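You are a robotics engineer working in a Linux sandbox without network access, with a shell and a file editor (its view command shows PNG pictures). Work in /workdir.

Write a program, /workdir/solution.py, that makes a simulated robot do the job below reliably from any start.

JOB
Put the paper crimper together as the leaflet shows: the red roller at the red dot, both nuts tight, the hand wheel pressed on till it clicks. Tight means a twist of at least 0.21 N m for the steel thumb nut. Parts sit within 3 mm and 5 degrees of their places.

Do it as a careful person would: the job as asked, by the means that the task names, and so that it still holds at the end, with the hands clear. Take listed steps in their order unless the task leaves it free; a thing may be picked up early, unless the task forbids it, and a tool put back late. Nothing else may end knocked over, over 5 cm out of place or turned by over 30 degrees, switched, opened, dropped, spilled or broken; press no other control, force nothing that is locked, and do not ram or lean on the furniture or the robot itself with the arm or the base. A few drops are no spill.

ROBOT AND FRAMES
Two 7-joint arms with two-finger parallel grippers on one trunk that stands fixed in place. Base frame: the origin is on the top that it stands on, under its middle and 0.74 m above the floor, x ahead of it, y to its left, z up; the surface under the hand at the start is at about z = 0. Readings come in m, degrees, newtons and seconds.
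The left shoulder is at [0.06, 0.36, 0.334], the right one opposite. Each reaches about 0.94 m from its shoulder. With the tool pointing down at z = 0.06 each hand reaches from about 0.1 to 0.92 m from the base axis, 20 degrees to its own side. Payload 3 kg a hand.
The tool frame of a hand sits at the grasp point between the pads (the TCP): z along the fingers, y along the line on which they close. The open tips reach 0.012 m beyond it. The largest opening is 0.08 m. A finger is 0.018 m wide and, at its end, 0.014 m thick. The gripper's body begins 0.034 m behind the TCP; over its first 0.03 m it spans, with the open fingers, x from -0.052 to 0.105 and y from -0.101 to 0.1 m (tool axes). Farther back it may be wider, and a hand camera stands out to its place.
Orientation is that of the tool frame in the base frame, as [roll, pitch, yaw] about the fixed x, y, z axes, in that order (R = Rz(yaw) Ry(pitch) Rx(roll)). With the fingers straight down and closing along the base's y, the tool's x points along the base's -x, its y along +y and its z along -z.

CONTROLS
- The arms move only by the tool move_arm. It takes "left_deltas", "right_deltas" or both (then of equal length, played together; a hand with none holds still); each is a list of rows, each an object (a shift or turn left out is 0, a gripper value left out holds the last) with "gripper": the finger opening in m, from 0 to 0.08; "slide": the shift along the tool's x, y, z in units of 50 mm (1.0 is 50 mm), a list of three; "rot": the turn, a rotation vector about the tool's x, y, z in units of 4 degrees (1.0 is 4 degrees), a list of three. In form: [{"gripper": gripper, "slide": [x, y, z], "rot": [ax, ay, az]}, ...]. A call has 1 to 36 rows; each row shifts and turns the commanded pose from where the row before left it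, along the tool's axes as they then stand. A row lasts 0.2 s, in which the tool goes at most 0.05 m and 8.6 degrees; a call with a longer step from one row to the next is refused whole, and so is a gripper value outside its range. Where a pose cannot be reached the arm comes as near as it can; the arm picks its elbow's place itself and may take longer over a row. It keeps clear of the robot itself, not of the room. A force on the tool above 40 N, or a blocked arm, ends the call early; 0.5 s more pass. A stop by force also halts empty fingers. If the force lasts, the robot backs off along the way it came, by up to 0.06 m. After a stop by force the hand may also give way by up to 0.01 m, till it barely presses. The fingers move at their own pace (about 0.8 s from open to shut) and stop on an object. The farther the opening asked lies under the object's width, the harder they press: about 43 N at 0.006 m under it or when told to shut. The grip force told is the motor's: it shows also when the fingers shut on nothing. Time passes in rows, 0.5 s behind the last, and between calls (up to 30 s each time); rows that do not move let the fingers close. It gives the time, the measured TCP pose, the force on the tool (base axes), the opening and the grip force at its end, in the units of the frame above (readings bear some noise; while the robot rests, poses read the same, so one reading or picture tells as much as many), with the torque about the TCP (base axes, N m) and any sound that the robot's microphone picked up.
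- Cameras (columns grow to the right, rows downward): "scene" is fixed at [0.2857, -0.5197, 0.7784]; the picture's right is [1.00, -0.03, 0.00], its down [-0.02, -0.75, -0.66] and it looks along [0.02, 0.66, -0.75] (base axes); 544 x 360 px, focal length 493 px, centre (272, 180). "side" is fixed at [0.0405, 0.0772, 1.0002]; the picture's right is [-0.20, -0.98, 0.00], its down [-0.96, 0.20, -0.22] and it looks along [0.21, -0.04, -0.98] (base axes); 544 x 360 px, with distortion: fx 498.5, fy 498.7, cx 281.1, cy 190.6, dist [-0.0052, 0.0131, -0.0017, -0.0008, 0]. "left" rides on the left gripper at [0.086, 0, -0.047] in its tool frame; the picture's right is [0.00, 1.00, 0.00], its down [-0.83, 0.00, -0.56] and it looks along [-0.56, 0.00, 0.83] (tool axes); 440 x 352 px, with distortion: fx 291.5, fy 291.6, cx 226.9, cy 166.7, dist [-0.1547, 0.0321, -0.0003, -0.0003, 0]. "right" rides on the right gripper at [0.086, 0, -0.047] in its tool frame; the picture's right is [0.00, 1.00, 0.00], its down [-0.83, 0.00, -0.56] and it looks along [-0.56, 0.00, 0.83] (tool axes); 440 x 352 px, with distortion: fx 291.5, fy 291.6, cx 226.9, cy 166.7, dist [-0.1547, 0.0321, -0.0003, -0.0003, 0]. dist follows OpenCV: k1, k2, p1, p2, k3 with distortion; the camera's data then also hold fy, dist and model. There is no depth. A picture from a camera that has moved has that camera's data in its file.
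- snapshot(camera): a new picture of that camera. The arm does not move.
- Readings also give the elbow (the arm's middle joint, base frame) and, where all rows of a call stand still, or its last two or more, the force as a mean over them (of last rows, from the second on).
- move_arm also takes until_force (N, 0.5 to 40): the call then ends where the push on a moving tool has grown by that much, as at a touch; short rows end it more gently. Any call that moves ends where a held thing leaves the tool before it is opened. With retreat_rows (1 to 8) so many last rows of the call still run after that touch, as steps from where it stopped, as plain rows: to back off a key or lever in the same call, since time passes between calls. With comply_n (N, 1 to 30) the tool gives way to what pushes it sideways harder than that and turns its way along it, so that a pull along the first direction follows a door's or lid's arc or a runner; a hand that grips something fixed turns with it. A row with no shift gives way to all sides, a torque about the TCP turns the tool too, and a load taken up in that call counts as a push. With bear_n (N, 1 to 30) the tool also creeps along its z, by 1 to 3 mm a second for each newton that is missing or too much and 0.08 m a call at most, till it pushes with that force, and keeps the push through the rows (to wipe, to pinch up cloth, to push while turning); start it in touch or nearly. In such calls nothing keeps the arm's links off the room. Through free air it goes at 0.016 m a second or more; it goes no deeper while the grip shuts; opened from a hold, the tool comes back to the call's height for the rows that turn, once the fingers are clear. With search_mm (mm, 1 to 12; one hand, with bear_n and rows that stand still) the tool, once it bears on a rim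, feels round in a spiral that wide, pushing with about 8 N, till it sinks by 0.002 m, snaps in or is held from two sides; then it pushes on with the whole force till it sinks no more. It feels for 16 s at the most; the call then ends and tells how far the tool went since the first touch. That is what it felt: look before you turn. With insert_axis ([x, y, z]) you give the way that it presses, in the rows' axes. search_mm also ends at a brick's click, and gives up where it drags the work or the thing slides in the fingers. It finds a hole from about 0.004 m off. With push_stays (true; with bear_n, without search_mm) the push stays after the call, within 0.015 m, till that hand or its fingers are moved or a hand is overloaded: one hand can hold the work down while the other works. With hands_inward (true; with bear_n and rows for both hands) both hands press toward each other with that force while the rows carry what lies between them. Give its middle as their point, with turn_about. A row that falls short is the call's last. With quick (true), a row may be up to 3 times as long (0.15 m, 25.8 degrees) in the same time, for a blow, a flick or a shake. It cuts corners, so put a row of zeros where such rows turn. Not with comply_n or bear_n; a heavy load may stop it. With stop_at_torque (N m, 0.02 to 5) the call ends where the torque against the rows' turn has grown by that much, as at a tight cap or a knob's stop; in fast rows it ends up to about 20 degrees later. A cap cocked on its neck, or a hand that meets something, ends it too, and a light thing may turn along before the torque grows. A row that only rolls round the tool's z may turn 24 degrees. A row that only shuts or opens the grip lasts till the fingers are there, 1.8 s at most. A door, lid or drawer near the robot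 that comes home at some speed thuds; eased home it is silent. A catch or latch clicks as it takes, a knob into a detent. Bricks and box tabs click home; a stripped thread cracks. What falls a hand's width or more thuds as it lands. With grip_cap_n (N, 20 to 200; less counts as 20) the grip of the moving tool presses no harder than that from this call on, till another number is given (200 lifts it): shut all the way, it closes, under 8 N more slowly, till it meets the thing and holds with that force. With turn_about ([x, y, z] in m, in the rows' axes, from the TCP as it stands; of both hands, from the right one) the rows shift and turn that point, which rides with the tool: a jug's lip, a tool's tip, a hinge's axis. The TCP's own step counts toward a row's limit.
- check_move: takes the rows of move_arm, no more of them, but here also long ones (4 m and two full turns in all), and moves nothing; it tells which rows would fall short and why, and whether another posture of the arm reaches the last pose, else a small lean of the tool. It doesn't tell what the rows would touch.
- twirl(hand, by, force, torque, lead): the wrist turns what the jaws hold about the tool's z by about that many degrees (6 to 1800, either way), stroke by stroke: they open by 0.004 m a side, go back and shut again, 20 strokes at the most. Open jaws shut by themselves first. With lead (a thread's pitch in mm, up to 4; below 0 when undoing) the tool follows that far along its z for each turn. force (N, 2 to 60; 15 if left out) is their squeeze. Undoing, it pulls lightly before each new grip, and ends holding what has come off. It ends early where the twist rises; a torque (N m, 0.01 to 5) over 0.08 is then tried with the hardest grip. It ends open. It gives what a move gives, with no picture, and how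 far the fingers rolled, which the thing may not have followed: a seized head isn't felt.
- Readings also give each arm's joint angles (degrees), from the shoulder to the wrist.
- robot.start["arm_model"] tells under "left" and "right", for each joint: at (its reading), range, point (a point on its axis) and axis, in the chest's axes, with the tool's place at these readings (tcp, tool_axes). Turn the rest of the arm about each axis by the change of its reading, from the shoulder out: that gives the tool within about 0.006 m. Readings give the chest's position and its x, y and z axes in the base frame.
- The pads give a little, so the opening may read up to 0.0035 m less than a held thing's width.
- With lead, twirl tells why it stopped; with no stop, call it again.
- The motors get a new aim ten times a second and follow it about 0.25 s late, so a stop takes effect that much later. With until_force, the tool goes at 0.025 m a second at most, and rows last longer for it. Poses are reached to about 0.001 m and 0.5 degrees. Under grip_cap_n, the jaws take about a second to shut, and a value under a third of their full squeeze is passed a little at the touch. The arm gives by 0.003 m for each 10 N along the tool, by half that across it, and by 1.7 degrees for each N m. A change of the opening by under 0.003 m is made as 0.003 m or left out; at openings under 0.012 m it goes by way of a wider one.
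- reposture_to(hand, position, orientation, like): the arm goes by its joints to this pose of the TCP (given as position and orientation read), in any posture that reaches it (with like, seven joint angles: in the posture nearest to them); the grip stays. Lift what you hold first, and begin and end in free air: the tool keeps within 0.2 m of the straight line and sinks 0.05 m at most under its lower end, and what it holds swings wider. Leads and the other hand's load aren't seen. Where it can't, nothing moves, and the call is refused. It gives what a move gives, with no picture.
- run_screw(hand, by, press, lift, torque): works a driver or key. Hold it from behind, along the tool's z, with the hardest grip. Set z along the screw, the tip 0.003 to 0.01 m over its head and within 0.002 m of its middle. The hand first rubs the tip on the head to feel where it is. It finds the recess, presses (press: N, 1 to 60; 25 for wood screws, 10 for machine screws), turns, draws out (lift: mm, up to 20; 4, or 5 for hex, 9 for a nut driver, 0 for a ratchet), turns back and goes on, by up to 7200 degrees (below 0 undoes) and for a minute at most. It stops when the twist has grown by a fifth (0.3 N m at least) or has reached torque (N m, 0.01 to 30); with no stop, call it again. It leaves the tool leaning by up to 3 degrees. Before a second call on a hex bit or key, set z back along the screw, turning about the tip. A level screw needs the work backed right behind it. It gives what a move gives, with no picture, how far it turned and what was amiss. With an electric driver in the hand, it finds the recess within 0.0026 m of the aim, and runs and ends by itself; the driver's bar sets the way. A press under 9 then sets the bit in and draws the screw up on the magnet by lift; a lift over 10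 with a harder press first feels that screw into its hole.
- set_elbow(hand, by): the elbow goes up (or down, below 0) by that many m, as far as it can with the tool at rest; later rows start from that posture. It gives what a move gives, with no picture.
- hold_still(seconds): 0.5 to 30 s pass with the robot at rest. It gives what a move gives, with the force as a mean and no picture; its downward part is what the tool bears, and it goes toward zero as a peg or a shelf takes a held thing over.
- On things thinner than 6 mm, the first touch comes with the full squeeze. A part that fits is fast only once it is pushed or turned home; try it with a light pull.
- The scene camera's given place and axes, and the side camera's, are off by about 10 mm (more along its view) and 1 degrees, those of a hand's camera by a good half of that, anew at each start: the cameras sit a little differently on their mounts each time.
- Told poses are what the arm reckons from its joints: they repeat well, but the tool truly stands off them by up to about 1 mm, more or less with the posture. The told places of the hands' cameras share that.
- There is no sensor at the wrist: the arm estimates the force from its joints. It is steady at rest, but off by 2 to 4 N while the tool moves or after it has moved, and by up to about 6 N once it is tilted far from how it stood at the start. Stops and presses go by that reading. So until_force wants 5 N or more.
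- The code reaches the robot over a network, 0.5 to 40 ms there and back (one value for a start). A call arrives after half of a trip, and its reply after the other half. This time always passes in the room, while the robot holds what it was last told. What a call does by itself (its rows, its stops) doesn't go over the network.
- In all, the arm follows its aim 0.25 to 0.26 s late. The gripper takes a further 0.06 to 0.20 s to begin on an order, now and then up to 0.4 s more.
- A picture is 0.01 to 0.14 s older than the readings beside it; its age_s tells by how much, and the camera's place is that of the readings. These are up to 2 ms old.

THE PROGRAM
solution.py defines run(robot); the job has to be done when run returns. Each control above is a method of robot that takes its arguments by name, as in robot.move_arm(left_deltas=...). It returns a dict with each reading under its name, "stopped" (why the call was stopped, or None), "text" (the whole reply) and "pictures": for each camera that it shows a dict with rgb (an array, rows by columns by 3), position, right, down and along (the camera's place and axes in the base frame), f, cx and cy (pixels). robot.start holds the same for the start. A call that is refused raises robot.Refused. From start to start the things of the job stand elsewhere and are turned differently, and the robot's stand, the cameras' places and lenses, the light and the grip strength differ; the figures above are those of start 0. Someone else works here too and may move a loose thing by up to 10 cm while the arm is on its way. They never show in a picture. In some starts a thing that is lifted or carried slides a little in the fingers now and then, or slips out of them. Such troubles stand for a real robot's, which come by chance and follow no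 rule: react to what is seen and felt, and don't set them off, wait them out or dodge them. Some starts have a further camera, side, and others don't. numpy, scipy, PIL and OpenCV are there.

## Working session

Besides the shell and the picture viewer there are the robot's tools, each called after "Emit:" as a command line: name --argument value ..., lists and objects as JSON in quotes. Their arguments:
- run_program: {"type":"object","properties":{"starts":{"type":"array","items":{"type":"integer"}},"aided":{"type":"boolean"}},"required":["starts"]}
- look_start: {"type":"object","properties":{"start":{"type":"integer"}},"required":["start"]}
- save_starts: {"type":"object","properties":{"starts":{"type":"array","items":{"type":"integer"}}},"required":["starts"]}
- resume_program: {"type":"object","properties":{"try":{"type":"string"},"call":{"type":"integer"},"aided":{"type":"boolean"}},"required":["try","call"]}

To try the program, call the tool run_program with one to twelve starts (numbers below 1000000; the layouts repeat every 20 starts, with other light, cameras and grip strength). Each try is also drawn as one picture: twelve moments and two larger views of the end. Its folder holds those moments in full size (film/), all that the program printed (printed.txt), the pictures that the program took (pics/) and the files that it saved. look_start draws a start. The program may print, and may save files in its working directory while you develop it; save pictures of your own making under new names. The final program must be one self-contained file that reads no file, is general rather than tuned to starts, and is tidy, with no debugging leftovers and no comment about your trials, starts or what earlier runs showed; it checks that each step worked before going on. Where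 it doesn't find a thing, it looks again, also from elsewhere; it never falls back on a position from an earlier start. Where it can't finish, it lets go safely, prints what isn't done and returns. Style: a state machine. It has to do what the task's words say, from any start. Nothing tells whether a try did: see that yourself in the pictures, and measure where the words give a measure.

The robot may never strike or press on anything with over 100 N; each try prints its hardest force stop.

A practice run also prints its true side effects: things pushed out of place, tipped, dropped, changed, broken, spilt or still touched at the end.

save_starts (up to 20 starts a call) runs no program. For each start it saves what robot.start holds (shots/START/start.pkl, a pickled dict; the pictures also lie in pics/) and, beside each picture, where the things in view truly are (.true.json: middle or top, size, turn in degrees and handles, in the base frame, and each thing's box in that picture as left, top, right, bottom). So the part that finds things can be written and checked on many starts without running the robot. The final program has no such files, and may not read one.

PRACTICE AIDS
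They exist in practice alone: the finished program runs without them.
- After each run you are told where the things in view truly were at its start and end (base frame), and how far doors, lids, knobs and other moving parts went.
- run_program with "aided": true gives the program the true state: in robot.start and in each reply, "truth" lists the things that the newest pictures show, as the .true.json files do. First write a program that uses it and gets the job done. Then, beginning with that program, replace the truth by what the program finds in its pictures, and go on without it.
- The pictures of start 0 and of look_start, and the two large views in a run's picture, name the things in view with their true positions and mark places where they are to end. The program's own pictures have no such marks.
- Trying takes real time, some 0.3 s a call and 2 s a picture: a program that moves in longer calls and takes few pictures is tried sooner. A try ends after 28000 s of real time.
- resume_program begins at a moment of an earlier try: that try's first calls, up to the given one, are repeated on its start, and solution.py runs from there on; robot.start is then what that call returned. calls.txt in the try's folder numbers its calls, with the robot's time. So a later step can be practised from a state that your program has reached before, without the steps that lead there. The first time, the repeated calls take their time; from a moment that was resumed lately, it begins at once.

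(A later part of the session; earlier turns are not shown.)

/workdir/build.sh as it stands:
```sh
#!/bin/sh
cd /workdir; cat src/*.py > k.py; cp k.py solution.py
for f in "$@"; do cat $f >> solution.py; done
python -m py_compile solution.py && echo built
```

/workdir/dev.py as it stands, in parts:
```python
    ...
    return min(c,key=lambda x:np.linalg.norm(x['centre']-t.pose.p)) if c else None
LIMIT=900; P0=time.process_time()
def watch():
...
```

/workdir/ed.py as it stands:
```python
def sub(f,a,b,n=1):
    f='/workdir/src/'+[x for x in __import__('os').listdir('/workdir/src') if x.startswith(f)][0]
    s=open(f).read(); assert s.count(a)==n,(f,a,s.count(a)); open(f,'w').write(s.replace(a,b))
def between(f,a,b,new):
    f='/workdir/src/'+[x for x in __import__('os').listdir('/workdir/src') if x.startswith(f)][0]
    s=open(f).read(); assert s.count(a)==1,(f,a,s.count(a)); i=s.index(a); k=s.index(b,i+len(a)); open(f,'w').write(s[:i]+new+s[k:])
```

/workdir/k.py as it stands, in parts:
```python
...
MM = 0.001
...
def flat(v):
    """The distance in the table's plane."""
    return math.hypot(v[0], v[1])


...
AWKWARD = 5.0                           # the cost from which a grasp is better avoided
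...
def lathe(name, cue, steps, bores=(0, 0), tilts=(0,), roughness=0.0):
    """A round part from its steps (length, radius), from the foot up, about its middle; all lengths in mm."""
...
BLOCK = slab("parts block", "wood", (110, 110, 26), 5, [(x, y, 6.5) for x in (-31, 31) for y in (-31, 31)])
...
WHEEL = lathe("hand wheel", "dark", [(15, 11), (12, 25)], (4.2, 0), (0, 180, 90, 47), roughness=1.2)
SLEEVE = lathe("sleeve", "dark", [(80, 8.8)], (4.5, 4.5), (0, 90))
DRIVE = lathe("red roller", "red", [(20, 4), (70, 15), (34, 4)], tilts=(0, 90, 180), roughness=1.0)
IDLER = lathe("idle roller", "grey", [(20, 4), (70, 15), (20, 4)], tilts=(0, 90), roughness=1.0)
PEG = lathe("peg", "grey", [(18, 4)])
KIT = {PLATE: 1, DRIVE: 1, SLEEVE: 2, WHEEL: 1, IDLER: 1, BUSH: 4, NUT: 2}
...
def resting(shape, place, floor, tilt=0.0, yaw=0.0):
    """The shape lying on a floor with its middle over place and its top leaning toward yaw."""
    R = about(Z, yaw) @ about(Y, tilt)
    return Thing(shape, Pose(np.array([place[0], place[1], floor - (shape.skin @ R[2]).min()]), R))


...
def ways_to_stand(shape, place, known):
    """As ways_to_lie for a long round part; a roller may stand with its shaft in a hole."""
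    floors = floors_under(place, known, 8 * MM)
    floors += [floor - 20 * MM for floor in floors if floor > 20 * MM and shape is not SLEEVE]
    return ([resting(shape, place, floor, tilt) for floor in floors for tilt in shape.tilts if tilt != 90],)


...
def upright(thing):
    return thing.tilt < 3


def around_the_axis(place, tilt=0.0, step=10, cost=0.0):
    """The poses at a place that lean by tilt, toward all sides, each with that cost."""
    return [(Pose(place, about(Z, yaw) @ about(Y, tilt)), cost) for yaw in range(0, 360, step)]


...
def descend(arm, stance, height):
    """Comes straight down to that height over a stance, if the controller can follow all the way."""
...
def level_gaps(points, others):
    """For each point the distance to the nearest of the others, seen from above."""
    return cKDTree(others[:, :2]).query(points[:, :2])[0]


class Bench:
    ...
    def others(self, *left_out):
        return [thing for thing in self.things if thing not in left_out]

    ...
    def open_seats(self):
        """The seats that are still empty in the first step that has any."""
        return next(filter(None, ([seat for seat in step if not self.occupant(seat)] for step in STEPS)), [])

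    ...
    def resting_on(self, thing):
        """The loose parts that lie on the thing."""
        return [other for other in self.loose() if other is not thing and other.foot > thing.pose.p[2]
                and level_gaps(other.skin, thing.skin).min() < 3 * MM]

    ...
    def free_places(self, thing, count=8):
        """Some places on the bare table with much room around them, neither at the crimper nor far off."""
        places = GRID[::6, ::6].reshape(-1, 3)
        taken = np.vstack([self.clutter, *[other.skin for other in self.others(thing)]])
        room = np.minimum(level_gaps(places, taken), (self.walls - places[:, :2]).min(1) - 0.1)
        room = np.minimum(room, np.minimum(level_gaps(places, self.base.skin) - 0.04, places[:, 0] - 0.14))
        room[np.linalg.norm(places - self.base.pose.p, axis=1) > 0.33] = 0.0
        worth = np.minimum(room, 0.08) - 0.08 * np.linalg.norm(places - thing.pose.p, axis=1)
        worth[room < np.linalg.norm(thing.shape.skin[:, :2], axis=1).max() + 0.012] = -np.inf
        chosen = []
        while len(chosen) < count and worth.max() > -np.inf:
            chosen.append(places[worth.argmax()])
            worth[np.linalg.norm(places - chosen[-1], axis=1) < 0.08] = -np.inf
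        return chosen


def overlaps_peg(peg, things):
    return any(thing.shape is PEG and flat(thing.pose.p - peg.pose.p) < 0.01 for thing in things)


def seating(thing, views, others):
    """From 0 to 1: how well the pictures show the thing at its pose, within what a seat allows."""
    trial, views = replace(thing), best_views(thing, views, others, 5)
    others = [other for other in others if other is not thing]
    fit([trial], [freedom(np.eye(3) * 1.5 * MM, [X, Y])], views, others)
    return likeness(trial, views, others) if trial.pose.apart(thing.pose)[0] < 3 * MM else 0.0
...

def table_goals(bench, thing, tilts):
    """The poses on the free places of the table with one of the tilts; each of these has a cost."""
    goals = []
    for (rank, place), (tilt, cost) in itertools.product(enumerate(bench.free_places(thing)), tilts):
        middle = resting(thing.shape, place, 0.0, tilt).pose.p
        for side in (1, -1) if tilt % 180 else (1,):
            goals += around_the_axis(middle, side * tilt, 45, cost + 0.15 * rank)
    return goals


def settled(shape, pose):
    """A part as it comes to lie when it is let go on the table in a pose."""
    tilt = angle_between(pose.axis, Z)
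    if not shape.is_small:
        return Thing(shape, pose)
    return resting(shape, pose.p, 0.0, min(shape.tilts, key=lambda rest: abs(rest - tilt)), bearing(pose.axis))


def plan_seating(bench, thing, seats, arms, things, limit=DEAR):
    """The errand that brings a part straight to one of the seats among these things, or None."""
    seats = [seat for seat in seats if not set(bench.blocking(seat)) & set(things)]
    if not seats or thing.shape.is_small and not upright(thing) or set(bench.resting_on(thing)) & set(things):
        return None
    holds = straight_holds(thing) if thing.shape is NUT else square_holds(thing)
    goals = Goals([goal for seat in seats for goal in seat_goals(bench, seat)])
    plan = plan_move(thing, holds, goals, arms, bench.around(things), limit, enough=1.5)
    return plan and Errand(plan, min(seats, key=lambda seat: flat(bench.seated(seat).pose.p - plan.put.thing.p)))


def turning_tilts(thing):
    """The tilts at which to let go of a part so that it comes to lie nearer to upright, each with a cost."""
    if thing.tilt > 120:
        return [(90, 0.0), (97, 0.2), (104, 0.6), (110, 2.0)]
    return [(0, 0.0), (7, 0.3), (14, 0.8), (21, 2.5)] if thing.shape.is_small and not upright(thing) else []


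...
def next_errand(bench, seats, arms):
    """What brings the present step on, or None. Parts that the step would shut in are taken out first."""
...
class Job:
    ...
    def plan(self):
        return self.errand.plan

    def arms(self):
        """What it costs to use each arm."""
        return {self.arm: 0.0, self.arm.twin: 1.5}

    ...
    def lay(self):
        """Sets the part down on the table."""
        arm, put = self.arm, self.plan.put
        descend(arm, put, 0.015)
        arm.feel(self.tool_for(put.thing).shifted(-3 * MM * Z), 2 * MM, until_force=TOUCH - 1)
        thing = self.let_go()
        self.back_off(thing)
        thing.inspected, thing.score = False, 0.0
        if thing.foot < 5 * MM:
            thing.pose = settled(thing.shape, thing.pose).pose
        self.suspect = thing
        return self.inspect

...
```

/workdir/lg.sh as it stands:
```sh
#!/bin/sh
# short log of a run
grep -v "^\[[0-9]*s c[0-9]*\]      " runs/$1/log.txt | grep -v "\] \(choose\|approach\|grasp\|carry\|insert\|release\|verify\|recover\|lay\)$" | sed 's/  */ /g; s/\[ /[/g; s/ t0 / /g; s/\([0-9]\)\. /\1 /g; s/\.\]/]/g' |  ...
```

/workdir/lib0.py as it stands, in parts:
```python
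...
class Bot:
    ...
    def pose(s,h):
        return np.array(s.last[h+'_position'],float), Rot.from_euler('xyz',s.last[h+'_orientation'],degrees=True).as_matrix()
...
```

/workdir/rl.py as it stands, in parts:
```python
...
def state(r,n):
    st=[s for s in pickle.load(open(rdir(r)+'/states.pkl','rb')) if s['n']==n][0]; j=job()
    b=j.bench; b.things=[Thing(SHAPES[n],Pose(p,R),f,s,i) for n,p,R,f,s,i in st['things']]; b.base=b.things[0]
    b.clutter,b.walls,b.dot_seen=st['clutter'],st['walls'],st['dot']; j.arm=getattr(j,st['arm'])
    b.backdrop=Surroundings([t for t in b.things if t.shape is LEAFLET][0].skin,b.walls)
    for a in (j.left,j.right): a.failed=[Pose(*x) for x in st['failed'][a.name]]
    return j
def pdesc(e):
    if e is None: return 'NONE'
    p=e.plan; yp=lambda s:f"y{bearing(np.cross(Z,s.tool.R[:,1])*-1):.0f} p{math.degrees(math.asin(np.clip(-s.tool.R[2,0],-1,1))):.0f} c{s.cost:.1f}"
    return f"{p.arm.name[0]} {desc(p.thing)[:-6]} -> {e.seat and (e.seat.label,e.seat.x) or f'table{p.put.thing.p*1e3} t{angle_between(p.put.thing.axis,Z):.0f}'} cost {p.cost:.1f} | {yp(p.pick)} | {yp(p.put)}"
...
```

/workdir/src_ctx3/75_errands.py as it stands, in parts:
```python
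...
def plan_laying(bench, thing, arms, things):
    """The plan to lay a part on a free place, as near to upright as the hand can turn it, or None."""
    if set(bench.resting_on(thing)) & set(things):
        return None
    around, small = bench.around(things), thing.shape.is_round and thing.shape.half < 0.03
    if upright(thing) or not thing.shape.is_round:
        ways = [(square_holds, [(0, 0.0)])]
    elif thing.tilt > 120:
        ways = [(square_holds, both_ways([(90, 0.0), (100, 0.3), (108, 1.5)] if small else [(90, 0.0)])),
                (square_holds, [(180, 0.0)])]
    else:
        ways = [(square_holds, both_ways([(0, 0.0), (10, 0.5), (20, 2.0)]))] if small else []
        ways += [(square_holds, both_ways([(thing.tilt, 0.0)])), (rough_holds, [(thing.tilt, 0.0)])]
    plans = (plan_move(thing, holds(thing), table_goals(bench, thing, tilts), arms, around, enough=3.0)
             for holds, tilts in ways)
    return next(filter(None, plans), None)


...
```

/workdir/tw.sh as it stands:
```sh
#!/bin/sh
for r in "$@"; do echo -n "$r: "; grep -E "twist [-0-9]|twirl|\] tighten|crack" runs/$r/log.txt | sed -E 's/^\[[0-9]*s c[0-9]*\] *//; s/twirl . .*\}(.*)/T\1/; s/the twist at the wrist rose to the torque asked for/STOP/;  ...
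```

```bash
cd /workdir; ./lg.sh 038_start19 200 | sed -n '/PLAN.*idle/,$p' | grep -v "seating\|err\|walls" | head -70; echo; ./lg.sh 038_start14 200 | sed -n '/GONE hand/,$p' | grep -v "seating\|err\|walls" | head -50; ./tw.sh 038_start3 038_start4 038_start14 038_start10 038_start16 035_start2 035_start5 035_start7
```

```text
[266s c54] PLAN 91s right idle roller[457.8 154.6 55 ] s0.55 -> table[300 385 55] cost 1.1 hold [0 0 49] | yaw-0 pit-0 o22 c0.0 | yaw45 pit-0 o22 c0.9
[282s c74] inspect
[285s c81] REFUSED reposture_to it found no way there; nothing moved
[285s c83] REFUSED reposture_to it found no way there; nothing moved
[285s c84] REFUSED reposture_to it found no way there; nothing moved
[298s c90] PLAN 7s right bush[343 304.8 8 ] s0.76 -> ('lower bush', -15.5) cost 2.9 hold [0 0 14] | yaw-0 pit-0 o35 c0.4 | yaw70 pit-0 o35 c1.4
[310s c107] over seat [0.6 0.4 0.2]
[311s c110] true seat [0.1 0.8 0 ] 0
[314s c110] PLAN 3s right red roller[317 -23.1 15 ] t90 s0.44 -> ('red roller', -15.5) cost 5.7 hold [-18.8 0 5.6] | yaw-4 pit8 o44 c0.7 | yaw-170 pit-82 o38 c3.8
[314s c110] inspect
[333s c128] PLAN 1s right red roller[317.1 -23.1 15 ] t90 s0.53 -> ('red roller', -15.5) cost 5.7 hold [-18.8 0 5.6] | yaw-4 pit8 o44 c0.7 | yaw-170 pit-82 o38 c3.8
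[347s c147] over seat [0.1 0.2 0.3]
[349s c150] true seat [-0.9 0.8 0 ] 0
[481s c150] PLAN 133s right idle roller[243.9 360.1 15 ] t90 s0.55 -> table[315 385 15] t90 cost 3.2 hold [-26 0 3] | yaw-157 pit-0 o44 c1.5 | yaw90 pit-0 o44 c0.5
[489s c160] check right hand would fall short: row 3, 4, 5, 6, 7 (row 3: the arm would meet the other arm; short by 0.029 m and 0.0 degrees; another posture of the arm reaches the last pose)
[489s c160] SETBACK the right arm cannot get down there
[489s c160] survey
[591s c180] PLAN 90s right idle roller[243.9 360.1 15 ] t90 s0.55 -> table[315 385 15] t90 cost 4.7 hold [-10.4 0 4.9] | yaw-157 pit8 o44 c1.7 | yaw135 pit8 o44 c0.6
[598s c181] REFUSED reposture_to it found no way there; nothing moved
[599s c183] REFUSED reposture_to it found no way there; nothing moved
[599s c185] REFUSED reposture_to it found no way there; nothing moved
[607s c198] REFUSED reposture_to it found no way there; nothing moved
[613s c205] inspect
[675s c217] PLAN 57s right idle roller[313.8 383.8 15.5] t90 s0.56 -> table[315 385 15] t90 cost 1.9 hold [-26 0 3] | yaw135 pit0 o44 c0.3 | yaw90 pit0 o44 c0.4
[695s c237] inspect
[783s c249] PLAN 83s right idle roller[314.4 385.3 15.2] t90 s0.58 -> table[315 385 15.1] t90 cost 1.9 hold [-26 0 3] | yaw90 pit0 o44 c0.4 | yaw135 pit0 o44 c0.3
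[803s c269] inspect
[890s c281] PLAN 81s right idle roller[314.6 385 15.5] t90 s0.60 -> table[315 385 15.1] t90 cost 1.9 hold [-26 0 2.9] | yaw135 pit-0 o44 c0.3 | yaw90 pit-0 o44 c0.4
[911s c301] inspect
[1001s c313] PLAN 85s right idle roller[313.8 384.4 15.5] t90 s0.61 -> table[315 385 15.2] t90 cost 2.0 hold [-26 0 3.2] | yaw90 pit-0 o44 c0.4 | yaw135 pit0 o44 c0.3
[1021s c333] inspect
[1101s c345] PLAN 75s right idle roller[315.5 385.2 15.9] t90 s0.59 -> table[315 385 15.1] t90 cost 1.9 hold [-26 0 3.1] | yaw135 pit0 o44 c0.3 | yaw90 pit0 o44 c0.4
[1120s c365] inspect
[1190s c377] PLAN 63s right idle roller[314.6 386.3 15 ] t90 s0.56 -> table[315 385 15] t90 cost 1.9 hold [-26 0 3] | yaw89 pit-0 o44 c0.4 | yaw135 pit-0 o44 c0.3
[1208s c397] inspect
[1275s c409] PLAN 63s right idle roller[315.3 385 15.1] t90 s0.62 -> table[315 385 15.1] t90 cost 1.9 hold [-26 0 3] | yaw135 pit0 o44 c0.3 | yaw90 pit0 o44 c0.4
[1293s c429] inspect
[1353s c441] PLAN 50s right idle roller[315.1 385.2 15 ] t90 s0.55 -> table[315 385 15] t90 cost 2.0 hold [-26 0 3] | yaw89 pit-0 o44 c0.4 | yaw90 pit-0 o44 c0.4
[1370s c461] inspect
[1415s c473] WATCHDOG
[1415s c473] END cpu 904

[776s c428] GONE hand wheel[494.3 66.6 13.5] s0.48 ([0.482, 0.039, 0.014], 0)
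[776s c428] SETBACK the hand wheel is no longer where it was
[777s c430] survey
[795s c452] PLAN 1s right hand wheel[481.5 38.8 13.5] s0.60 -> ('hand wheel', -15.5) cost 3.8 hold [-3.5 0 16 ] | yaw180 pit-0 o65 c2.4 | yaw-0 pit-0 o65 c0.0
[802s c464] SETBACK the right hand did not arrive (stopped in row 5 (right hand): the held thing left the tool; the commanded pose is now the measured one)
[802s c464] survey
[832s c484] PLAN 8s right hand wheel[488.3 137.8 13.5] t180 s0.60 -> table[255 55 28.1] t110 cost 14.3 hold [-1.1 0 5.3] | yaw-0 pit-36 o65 c6.4 | yaw90 pit34 o65 c5.5
[832s c484] inspect
[865s c500] PLAN 3s right hand wheel[488.4 137.4 13.5] t180 s0.49 -> table[255 40 28.1] t110 cost 14.2 hold [-1.1 0 5.3] | yaw-0 pit-36 o65 c6.4 | yaw90 pit34 o65 c5.4
[885s c520] inspect
[907s c538] PLAN 6s right hand wheel[242.6 65.7 13.5] t180 s0.51 -> table[240 -20 28.1] t110 cost 5.2 hold [-2.1 0 3.3] | yaw70 pit16 o65 c0.4 | yaw90 pit-54 o65 c3.6
[923s c558] inspect
[947s c576] PLAN 2s right hand wheel[250.9 -45.6 13.5] t180 s0.53 -> table[255 -50 28.1] t110 cost 5.2 hold [-2.1 0 3.3] | yaw170 pit16 o65 c0.5 | yaw90 pit-54 o65 c3.5
[965s c596] inspect
[983s c614] PLAN 3s right hand wheel[252.8 -79 13.5] t180 s0.51 -> table[255 -80 28.1] t110 cost 5.4 hold [-2.1 0 3.3] | yaw-170 pit16 o65 c0.8 | yaw90 pit-54 o65 c3.4
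[1000s c634] inspect
[1018s c652] PLAN 2s right hand wheel[247.8 -106.7 13.5] t180 s0.51 -> table[255 -110 28.1] t110 cost 5.8 hold [-2.1 0 3.3] | yaw-160 pit16 o65 c1.2 | yaw90 pit-54 o65 c3.4
[1037s c672] inspect
[1064s c689] PLAN 7s right hand wheel[260.4 -138.1 13.5] t180 s0.55 -> table[225 -65 27.5] t104 cost 5.2 hold [-2.6 0 3.5] | yaw-140 pit20 o65 c1.2 | yaw90 pit-56 o65 c2.8
[1083s c707] inspect
[1099s c725] PLAN 2s right hand wheel[226.9 -40.9 17.3] t43 s0.61 -> table[225 -35 13.5] cost 2.7 hold [0.9 0 10.4] | yaw-57 pit-36 o65 c1.9 | yaw180 pit7 o65 c0.5
[1115s c745] inspect
[1125s c763] PLAN 0s right hand wheel[224 -33.9 11.9] s0.60 -> ('hand wheel', -15.5) cost 1.0 hold [0 0 10.5] | yaw-0 pit-0 o65 c0.8 | yaw-0 pit-0 o65 c0.0
[1137s c782] over seat [0.4 0.5 -1.7]
[1137s c782] press
[1142s c786] true seat [-0.3 0.2 0.1] 0
[1142s c786] finish
[1143s c787] END cpu 257
038_start3: T 720.0 T 720.0 T 720.0 T STOP 12.0 | 0.35 0.42 T 720.0 T 720.0 T 720.0 T STOP 27.0 | -0.18 0.26 0.65 
038_start4: T 720.0 T 720.0 T 720.0 T STOP 138.0 | 0.31 0.45 T 720.0 T 720.0 T 720.0 T 360.0 | 0.10 0.20 0.25 0.44 0.18 0.23 0.06 0.09 0.40 
038_start14: T 720.0 T 720.0 T 720.0 T 360.0 | 0.10 0.18 0.29 0.21 0.14 0.08 0.27 T 720.0 T 720.0 T 720.0 T STOP 21.0 | 0.31 0.31 
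038_start10: T 720.0 T 720.0 T 720.0 T 360.0 | 0.06 0.02 0.30 0.25 0.10 0.00 0.32 T 720.0 T 720.0 T 720.0 T STOP 295.0 | 0.19 0.18 0.10 -0.01 0.24 0.20 0.11 -0.02 0.31 0.16 | 0.25 0.02 -0.03 0.20 0.20 0.09 0.06 0.13 0.28 
038_start16: T 720.0 T 720.0 T 720.0 T STOP 22.0 | 0.12 0.35 0.22 0.13 0.05 0.23 0.29 T 720.0 T 720.0 T 720.0 T 360.0 | 0.03 0.09 0.21 -0.03 -0.09 0.31 0.21 0.18 0.05 0.17 | 0.41 
035_start2: T 720.0 T 720.0 T 720.0 T STOP 292.0 | 0.39 0.30 T 720.0 T 720.0 T 720.0 T 360.0 | 0.10 0.19 0.28 0.34 
035_start5: T 720.0 T 720.0 T 720.0 T STOP 11.0 | 0.15 0.22 0.04 0.41 0.49 T 720.0 T 720.0 T 720.0 T STOP 22.0 | 0.38 0.38 
035_start7: T 720.0 T 720.0 T 720.0 T 360.0 | -0.03 0.07 0.26 0.19 0.13 0.09 0.25 0.31 T 720.0 T 720.0 T 720.0 T STOP 46.0 | 0.32 0.12 0.05 0.18 0.16 0.15 0.03 0.01 0.30 
```

```bash
cd /workdir && sed -n '/c54\]   PLAN/,/c90\]/p' runs/038_start19/log.txt | cut -c1-250; grep -l "PLAN.*roller.*t0 .*table" runs/0*/log.txt; grep -h "PLAN.*\(roller\|sleeve\).*table" runs/03[2-8]*/log.txt | cut -c1-150 | head -20
```

```text
[266s c54]   PLAN 91s right idle roller[457.8 154.6  55. ] t0 s0.55 -> table[300. 385.  55.] t0 cost 1.1 hold [ 0.  0. 49.] | yaw-0 pit-0 o22 c0.0 | yaw45 pit-0 o22 c0.9
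[266s c54] approach
[271s c56]      move_ r [405.8 138.5 188.9] w34.8 F [-1.3, -0.7, 1.2]    
[273s c57]      repos r [457.8 154.4 187.4] w34.8 F [-0.5, -0.3, 2.2]    
[273s c58]      move_ r [457.8 154.4 187.3] w21.7 F [-0.6, -0.3, 2.2]    
[274s c61]      move_ r [457.7 154.5 149. ] w21.7 F [-0.4, 1.4, 1.6]    
[275s c62]   err [ 0.3 -0.   0. ]
[275s c62] grasp
[276s c63]      move_ r [458.5 155.1 125. ] w21.7 F [-1.5, -0.3, 3.1]    
[276s c64]      move_ r [458.4 155.1 104. ] w21.7 F [-0.8, 1.0, 2.2] {'until_force': 10}   
[276s c65]      move_ r [458.4 155.2 104.1] w7.5 F [-0.9, 1.1, 2.3]    
[277s c66]      move_ r [458.5 154.9 127.7] w7.5 F [-1.0, -2.0, -0.1]    
[277s c66] carry
[278s c68]      move_ r [458.3 154.8 279.2] w7.5 F [-0.9, -0.2, -0.1]    
[279s c69]      repos r [299.6 385.2 279.5] w7.5 F [-1.2, 1.1, 1.1]    
[279s c69] lay
[280s c71]      move_ r [300.2 385.4 117.7] w7.5 F [-0.4, 0.5, 1.6]    
[281s c72]      move_ r [300.  385.3 104. ] w7.5 F [-1.5, -2.2, 6.2] {'until_force': 6}   
[282s c73]      move_ r [299.8 385.2 103.9] w22.5 F [-1.3, -1.0, 1.0]    
[282s c74]      move_ r [299.2 384.6 145.7] w22.5 F [-0.7, 0.1, 2.2]    
[282s c74] inspect
[283s c76]      move_ r [299.9 384.8 187.6] w22.5 F [-0.9, -0.1, -0.1]    
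[284s c77]      repos r [307.7 371.3 190.3] w22.5 F [-1.8, -0.7, 0.7]    
[284s c79]      move_ r [308.2 371.3 189.8] w22.5 F [-0.2, -1.4, 2.3]    
[285s c81]    REFUSED reposture_to it found no way there; nothing moved
[285s c82]      repos r [295.9 373.4 186.9] w22.5 F [0.2, 0.9, 2.0]    
[285s c83]    REFUSED reposture_to it found no way there; nothing moved
[285s c84]    REFUSED reposture_to it found no way there; nothing moved
[286s c86]      move_ r [296.  374.3 227.4] w22.5 F [-1.2, -0.8, 1.5]    
[286s c87]      repos r [285.4 377.6 227.4] w22.5 F [0.0, -0.6, 0.9]    
[287s c89]      move_ r [286.7 377.  189.7] w22.5 F [0.1, -1.1, 3.1]    
[291s c90]   walls [747. 583.] dot True base [408.  124.7   9. ] 89.9 plate[247.1  85.9   5. ] t0 s0.74; red roller[317.  -23.1  15. ] t90 s0.44; sleeve[486.6 368.   66. ] t0 s0.85; sleeve[ 472.8 -108.    66. ] t0 s0.85; hand wheel[485.5  30.7  13.5]
runs/029_start6/log.txt
runs/032_start17/log.txt
runs/034_start14/log.txt
runs/038_start19/log.txt
[118s c55]   PLAN 12s right idle roller[461.4 121.3  55. ] t0 s0.50 -> table[315. 325.  55.] t0 cost 0.5 hold [ 0.  0. 49.] | yaw-0 pit-0 o22 c0.0 | y
[139s c73]   PLAN 4s right red roller[511.9  90.2  15. ] t90 s0.42 -> table[255. 145.  15.] t90 cost 3.4 hold [-0.  7. 18.] | yaw-10 pit-10 o80 c2.0 |
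[153s c88]   PLAN 3s right red roller[512.   90.3  15. ] t90 s0.40 -> table[255. 145.  15.] t90 cost 3.4 hold [ 0.  7. 18.] | yaw-11 pit-10 o80 c2.0 |
[371s c144]   PLAN 8s right red roller[420.4  25.8  33. ] t90 s0.46 -> table[ 300. -140.   15.] t90 cost 4.2 hold [ 0.  7. 18.] | yaw75 pit-20 o80 c2.
[396s c158]   PLAN 7s right red roller[420.6  25.6  33. ] t90 s0.45 -> table[ 300. -140.   15.] t90 cost 3.7 hold [-0.  7. 18.] | yaw76 pit-20 o80 c2.
[754s c376]   PLAN 8s right idle roller[509.4 147.   55. ] t0 s0.54 -> table[ 555. -215.   55.] t0 cost 0.5 hold [ 0.  0. 49.] | yaw-0 pit-0 o22 c0.0 
[431s c154]   PLAN 12s right red roller[512.3  90.2  15. ] t90 s0.45 -> table[210. 100.  15.] t90 cost 4.4 hold [-0.  7. 18.] | yaw-11 pit-10 o80 c2.0
[459s c169]   PLAN 14s right red roller[512.2  90.3  15. ] t90 s0.42 -> table[210. 100.  15.] t90 cost 4.4 hold [-0.  7. 18.] | yaw-11 pit-10 o80 c2.0
[266s c54]   PLAN 91s right idle roller[457.8 154.6  55. ] t0 s0.55 -> table[300. 385.  55.] t0 cost 1.1 hold [ 0.  0. 49.] | yaw-0 pit-0 o22 c0.0 | y
[481s c150]   PLAN 133s right idle roller[243.9 360.1  15. ] t90 s0.55 -> table[315. 385.  15.] t90 cost 3.2 hold [-26.   0.   3.] | yaw-157 pit-0 o44
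[591s c180]   PLAN 90s right idle roller[243.9 360.1  15. ] t90 s0.55 -> table[315. 385.  15.] t90 cost 4.7 hold [-10.4   0.    4.9] | yaw-157 pit8 o4
[675s c217]   PLAN 57s right idle roller[313.8 383.8  15.5] t90 s0.56 -> table[315. 385.  15.] t90 cost 1.9 hold [-26.   0.   3.] | yaw135 pit0 o44 c0
[783s c249]   PLAN 83s right idle roller[314.4 385.3  15.2] t90 s0.58 -> table[315.  385.   15.1] t90 cost 1.9 hold [-26.   0.   3.] | yaw90 pit0 o44 
[890s c281]   PLAN 81s right idle roller[314.6 385.   15.5] t90 s0.60 -> table[315.  385.   15.1] t90 cost 1.9 hold [-26.    0.    2.9] | yaw135 pit-0
[1001s c313]   PLAN 85s right idle roller[313.8 384.4  15.5] t90 s0.61 -> table[315.  385.   15.2] t90 cost 2.0 hold [-26.    0.    3.2] | yaw90 pit-0
[1101s c345]   PLAN 75s right idle roller[315.5 385.2  15.9] t90 s0.59 -> table[315.  385.   15.1] t90 cost 1.9 hold [-26.    0.    3.1] | yaw135 pit0
[1190s c377]   PLAN 63s right idle roller[314.6 386.3  15. ] t90 s0.56 -> table[315. 385.  15.] t90 cost 1.9 hold [-26.   0.   3.] | yaw89 pit-0 o44 c
[1275s c409]   PLAN 63s right idle roller[315.3 385.   15.1] t90 s0.62 -> table[315.  385.   15.1] t90 cost 1.9 hold [-26.   0.   3.] | yaw135 pit0 o4
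[1353s c441]   PLAN 50s right idle roller[315.1 385.2  15. ] t90 s0.55 -> table[315. 385.  15.] t90 cost 2.0 hold [-26.   0.   3.] | yaw89 pit-0 o44 c
```

View /workdir/runs/038_start19/film.png

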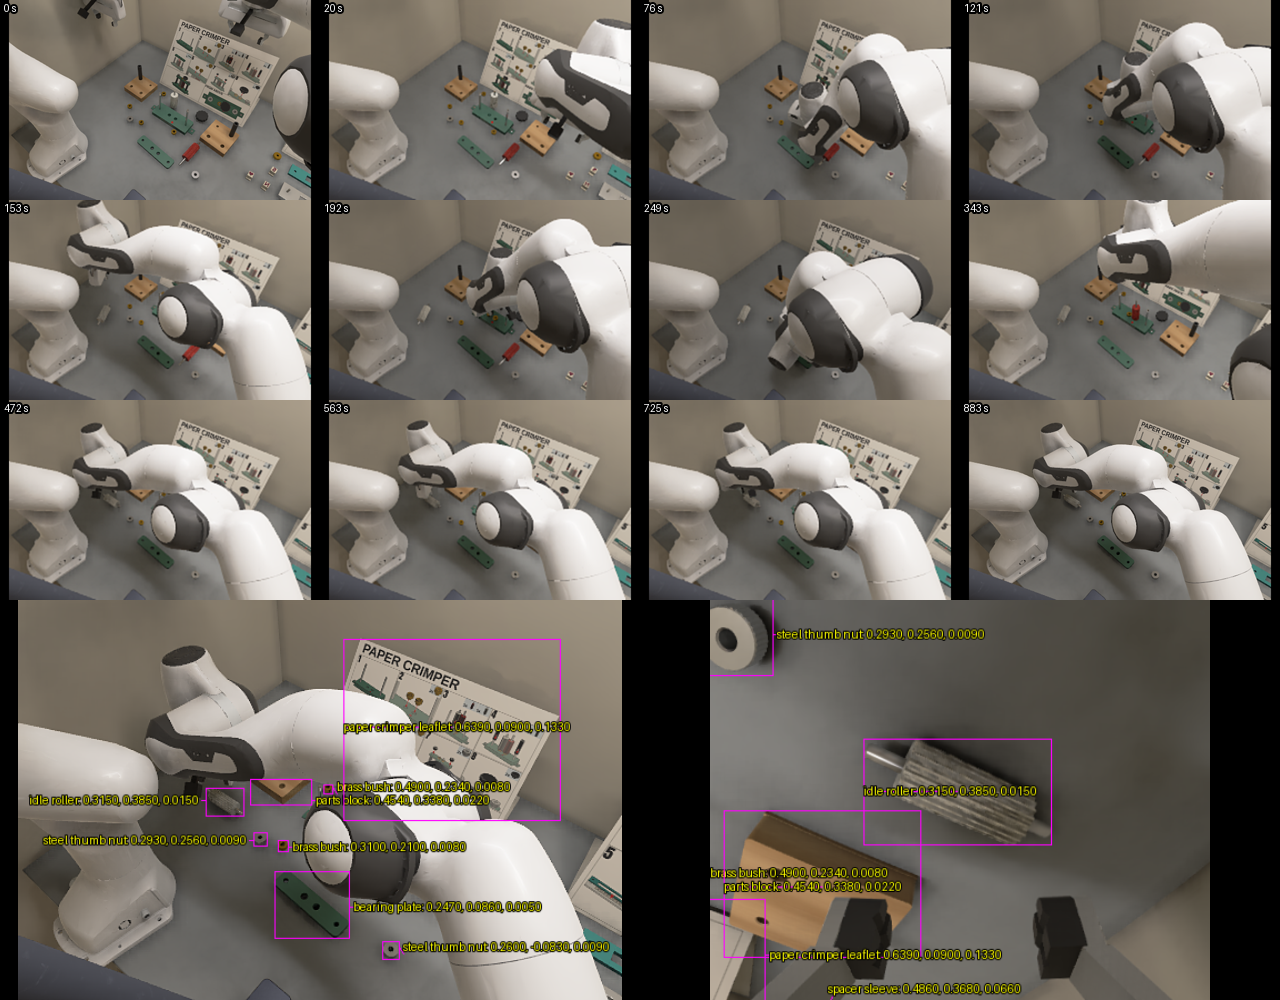

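```bash
cd /workdir && cat > /tmp/e.py <<'EOF'
from ed import *
sub('15','''PEG = lathe(''','''SHAFT = 20 * MM         # how far a roller's shaft goes into a hole
PEG = lathe(''')
sub('25','''[floor - 20 * MM for floor in floors if floor > 20 * MM and shape is not SLEEVE]''','''[floor - SHAFT for floor in floors if floor > SHAFT and shape is not SLEEVE]''')
sub('70','''        return chosen


def overlaps_peg''','''        return chosen

    def free_holes(self, roller):
        """The mouths of the parts blocks' empty holes; for a roller that stands, those well away from it."""
        blocks = [thing for thing in self.things if thing.shape is BLOCK]
        taken = np.vstack([other.skin for other in self.others(roller, *blocks)])
        mouths = (block.pose.place((x, y, BLOCK.half)) for block in blocks for x, y, _ in BLOCK.holes)
        return [mouth for mouth in mouths if level_gaps(mouth[None], taken)[0] > roller.shape.radius + 5 * MM
                and not (upright(roller) and flat(mouth - roller.pose.p) < 0.1)]


def overlaps_peg''')
between('75','''def table_goals(''','''def settled(''','''def table_goals(bench, thing, tilts):
    """The poses on the free places of the table with one of the tilts; each of these has a cost.

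    A roller stands much more safely with its shaft in a hole of a parts block.
    """
    goals, places = [], bench.free_places(thing)
    for tilt, cost in tilts:
        if thing.shape in (DRIVE, IDLER) and tilt < 3:
            for mouth in bench.free_holes(thing):
                goals += around_the_axis(mouth + (thing.shape.half - SHAFT) * Z, 0.0, 15, cost)
            cost += AWKWARD
        for (rank, place), side in itertools.product(enumerate(places), (1, -1) if tilt % 180 else (1,)):
            goals += around_the_axis(resting(thing.shape, place, 0.0, tilt).pose.p, side * tilt, 45, cost + 0.15 * rank)
    return goals


''')
sub('75','''    if not seats or thing.shape.is_small and not upright(thing) or set(bench.resting_on(thing)) & set(things):
        return None
''','''    if not seats or set(bench.resting_on(thing)) & set(things):
        return None
    if not upright(thing) and (thing.shape.is_small or thing.shape is IDLER):
        return None
''')
sub('75','''    if thing.tilt > 120:
        return [(90, 0.0), (97, 0.2), (104, 0.6), (110, 2.0)]
    return [(0, 0.0), (7, 0.3), (14, 0.8), (21, 2.5)] if thing.shape.is_small and not upright(thing) else []
''','''    if upright(thing) or not thing.shape.is_round:
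        return []
    if not thing.shape.is_small:
        return [(0, 0.0)]
    if thing.tilt < 120:
        return [(0, 0.0), (7, 0.3), (14, 0.8), (21, 2.5)]
    return [(90, 0.0), (97, 0.2), (103, 0.8)] + ([] if thing.shape is WHEEL else [(110, 2.0)])
''')
sub('80','''        """Sets the part down on the table."""
        arm, put = self.arm, self.plan.put
        descend(arm, put, 0.015)
''','''        """Sets the part down on the table, or in a hole of a parts block."""
        arm, put = self.arm, self.plan.put
        descend(arm, put, 0.015 if self.held.shape.is_small else 0.01 + SHAFT)
''')
EOF
PYTHONPATH=. python /tmp/e.py; ./build.sh; cat > t40.py <<'EOF'
from rl import *; import sys
for a in sys.argv[1:]:
    r,n=a.split(':'); j=state(r,int(n)); b=j.bench
    for step in range(3):
        t0=time.time(); e=next_errand(b,b.open_seats(),j.arms()); print(a,'%.0fs'%(time.time()-t0),pdesc(e),flush=True)
        if not e or e.seat: break
        t=e.plan.thing; t.pose=settled(t.shape,e.plan.put.thing).pose; j.arm=e.plan.arm
EOF
export OMP_NUM_THREADS=1 OPENBLAS_NUM_THREADS=1; (timeout 500 python t40.py 038_start19:54 038_start14:484 > /tmp/a.txt 2>&1 &); timeout 500 python t40.py 038_start19:150 038_start19:217; sleep 20; cat /tmp/a.txt
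```

```text
built
038_start19:150 10s l idle roller[243.9 360.1  15. ] t90 -> table[ 411.  -103.5   61. ] t0 cost 5.7 | y23 p-40 c1.8 | y-90 p50 c1.2
038_start19:150 1s l idle roller[ 411.  -103.5   61. ] t0 -> ('idle roller', 15.5) cost 0.2 | y-0 p-0 c0.0 | y-110 p-0 c0.0
038_start19:217 7s r idle roller[313.8 383.8  15.5] t90 -> table[415.4 -41.5  61. ] t0 cost 4.2 | y135 p12 c1.1 | y-165 p-78 c1.9
038_start19:217 1s r idle roller[415.4 -41.5  61. ] t0 -> ('idle roller', 15.5) cost 0.2 | y-0 p-0 c0.0 | y70 p-0 c0.0
```

```bash
cd /workdir && sleep 100; cat /tmp/a.txt; ./lg.sh 038_start19 400 | head -12; cat why.py
```

```text
038_start19:54 79s r idle roller[457.8 154.6  55. ] t0 -> table[421.9 308.5  61. ] t0 cost 0.3 | y-0 p-0 c0.0 | y-0 p-0 c0.1
038_start19:54 5s r bush[343.  304.8   8. ] t0 -> ('lower bush', -15.5) cost 2.7 | y40 p-0 c0.1 | y70 p-0 c1.4
038_start14:484 3s r hand wheel[488.3 137.8  13.5] t180 -> table[255.   55.   13.5] t180 cost 4.6 | y-140 p-0 c2.7 | y-0 p-0 c0.4
038_start14:484 2s r hand wheel[255.   55.   13.5] t180 -> table[255.   55.   27.4] t103 cost 4.6 | y110 p24 c1.0 | y-90 p-53 c2.1
038_start14:484 2s r hand wheel[255.  55.  25.] t90 -> table[255.   55.   15.8] t14 cost 4.5 | y90 p-52 c2.5 | y135 p24 c1.8
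[0s c0] begin
[146s c34] walls [747 583] dot True base [408 124.7 9 ] 89.9 plate[247.1 85.9 5 ] s0.74; red roller[317 -23.1 15 ] t90 s0.44; sleeve[486.6 368 66 ] s0.85; sleeve[472.8 -108 66 ] s0.85; hand wheel[485.5 30.7 13.5] s0.57; idle roller[457.8 154.6 55 ] s0.55; bush[343 304.8 8 ] s0.76; bush[355.8 78.6 8 ] s0.69; bush[310 209.8 8 ] s0.67; bush[490 233.7 8 ] s0.64; nut[293 256.2 9 ] s0.66; nut[260.2 -83.
[159s c34] PLAN 13s right bush[355.8 78.6 8 ] s0.69 -> ('lower bush', 15.5) cost 5.3 hold [-0.5 0 14 ] | yaw-170 pit-8 o35 c0.3 | yaw-130 pit-8 o35 c3.8
[167s c40] err [-0.2 -0.8 0 ]
[173s c51] over seat [-0.3 -0 0.2]
[174s c54] seating 0.71 bush[408 140.2 19 ] s0.69 1
[174s c54] seating 0.71 bush[408 140.2 19 ] s1.00 1
[174s c54] true seat [0 0.8 0 ] 0
[266s c54] PLAN 91s right idle roller[457.8 154.6 55 ] s0.55 -> table[300 385 55] cost 1.1 hold [0 0 49] | yaw-0 pit-0 o22 c0.0 | yaw45 pit-0 o22 c0.9
[275s c62] err [0.3 -0 0 ]
[282s c74] inspect
[285s c81] REFUSED reposture_to it found no way there; nothing moved
from dry import *
from collections import Counter
def reason(arm,o):
    ar=o.around
    if ar.hand_gap(o.tool)<.0025: return 'hand'
    if o.fingers[0]==math.inf: return 'fingers'
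    if not o.open_above: return 'above'
    g,sw=ar.hint(arm,o.tool)
    ex=min(ar.posture(arm,o.tool,s)[0] for s in SWIVELS)
    if ex<math.inf: return 'OK' if g<math.inf and ar.posture(arm,o.tool,sw)[0]<math.inf else 'hint-missed'
    qs=[q for s in SWIVELS if (q:=arm.chain.posture(o.tool,s)) is not None]
    if not qs: return 'noik'
    qs=[q for q in qs if q[3]>STRETCHED]
    if not qs: return 'stretched'
    q2=[q for q in qs if arm.chain.room_to_limits(q)>3]
    if not q2: return 'limit'
    return 'armgap' if max(ar.arm_gap(arm,q) for q in q2)<.004 else 'rise'
def why(j,thing,holds=None,goals=None,every=1):
    ar=j.bench.around(j.bench.others(thing))
    for arm in (j.left,j.right):
        c=Counter(); ok=[]
        for h in (holds or square_holds(thing))[::every]:
            for o in (goals or h.starts).candidates(h,ar):
                r=reason(arm,o); c[r]+=1
                if r in('OK','hint-missed'): ok.append(round(math.degrees(math.asin(np.clip(-o.tool.R[2,0],-1,1)))))
        print('  ',arm.name,desc(thing),dict(c),sorted(set(ok)))
def until(i,label):
    j=bench_of(i); b=j.bench
    while (seats:=b.open_seats()):
        e=next_errand(b,seats,j.arms())
        if e is None: return j,seats
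        p=e.plan; j.arm=p.arm
        if e.seat: p.thing.pose=b.seated(e.seat).pose; p.thing.fixed=True
        else:
            a=p.put.thing.axis; t=angle_between(a,Z)
            p.thing.pose=resting(p.thing.shape,p.put.thing.p,0,basin(p.thing.shape,t),bearing(a)).pose if p.thing.shape.is_small else p.put.thing
if __name__=='__main__':
    ims=[]
    for i in map(int,sys.argv[1:]):
        j,seats=until(i,''); print(i,seats[0].label); ims.append(topview(j.bench,str(i)))
        for t in j.bench.loose(seats[0].shape): why(j,t)
    ims+=[ims[0]*0]*(len(ims)%2)
    cv2.imwrite('v/m.png',np.vstack([np.hstack(ims[k:k+2]) for k in range(0,len(ims),2)]))
```

```bash
cd /workdir; sed -i 's/^LIMIT=900/LIMIT=1200/' dev.py; ./build.sh dev.py
```

```text
built
```

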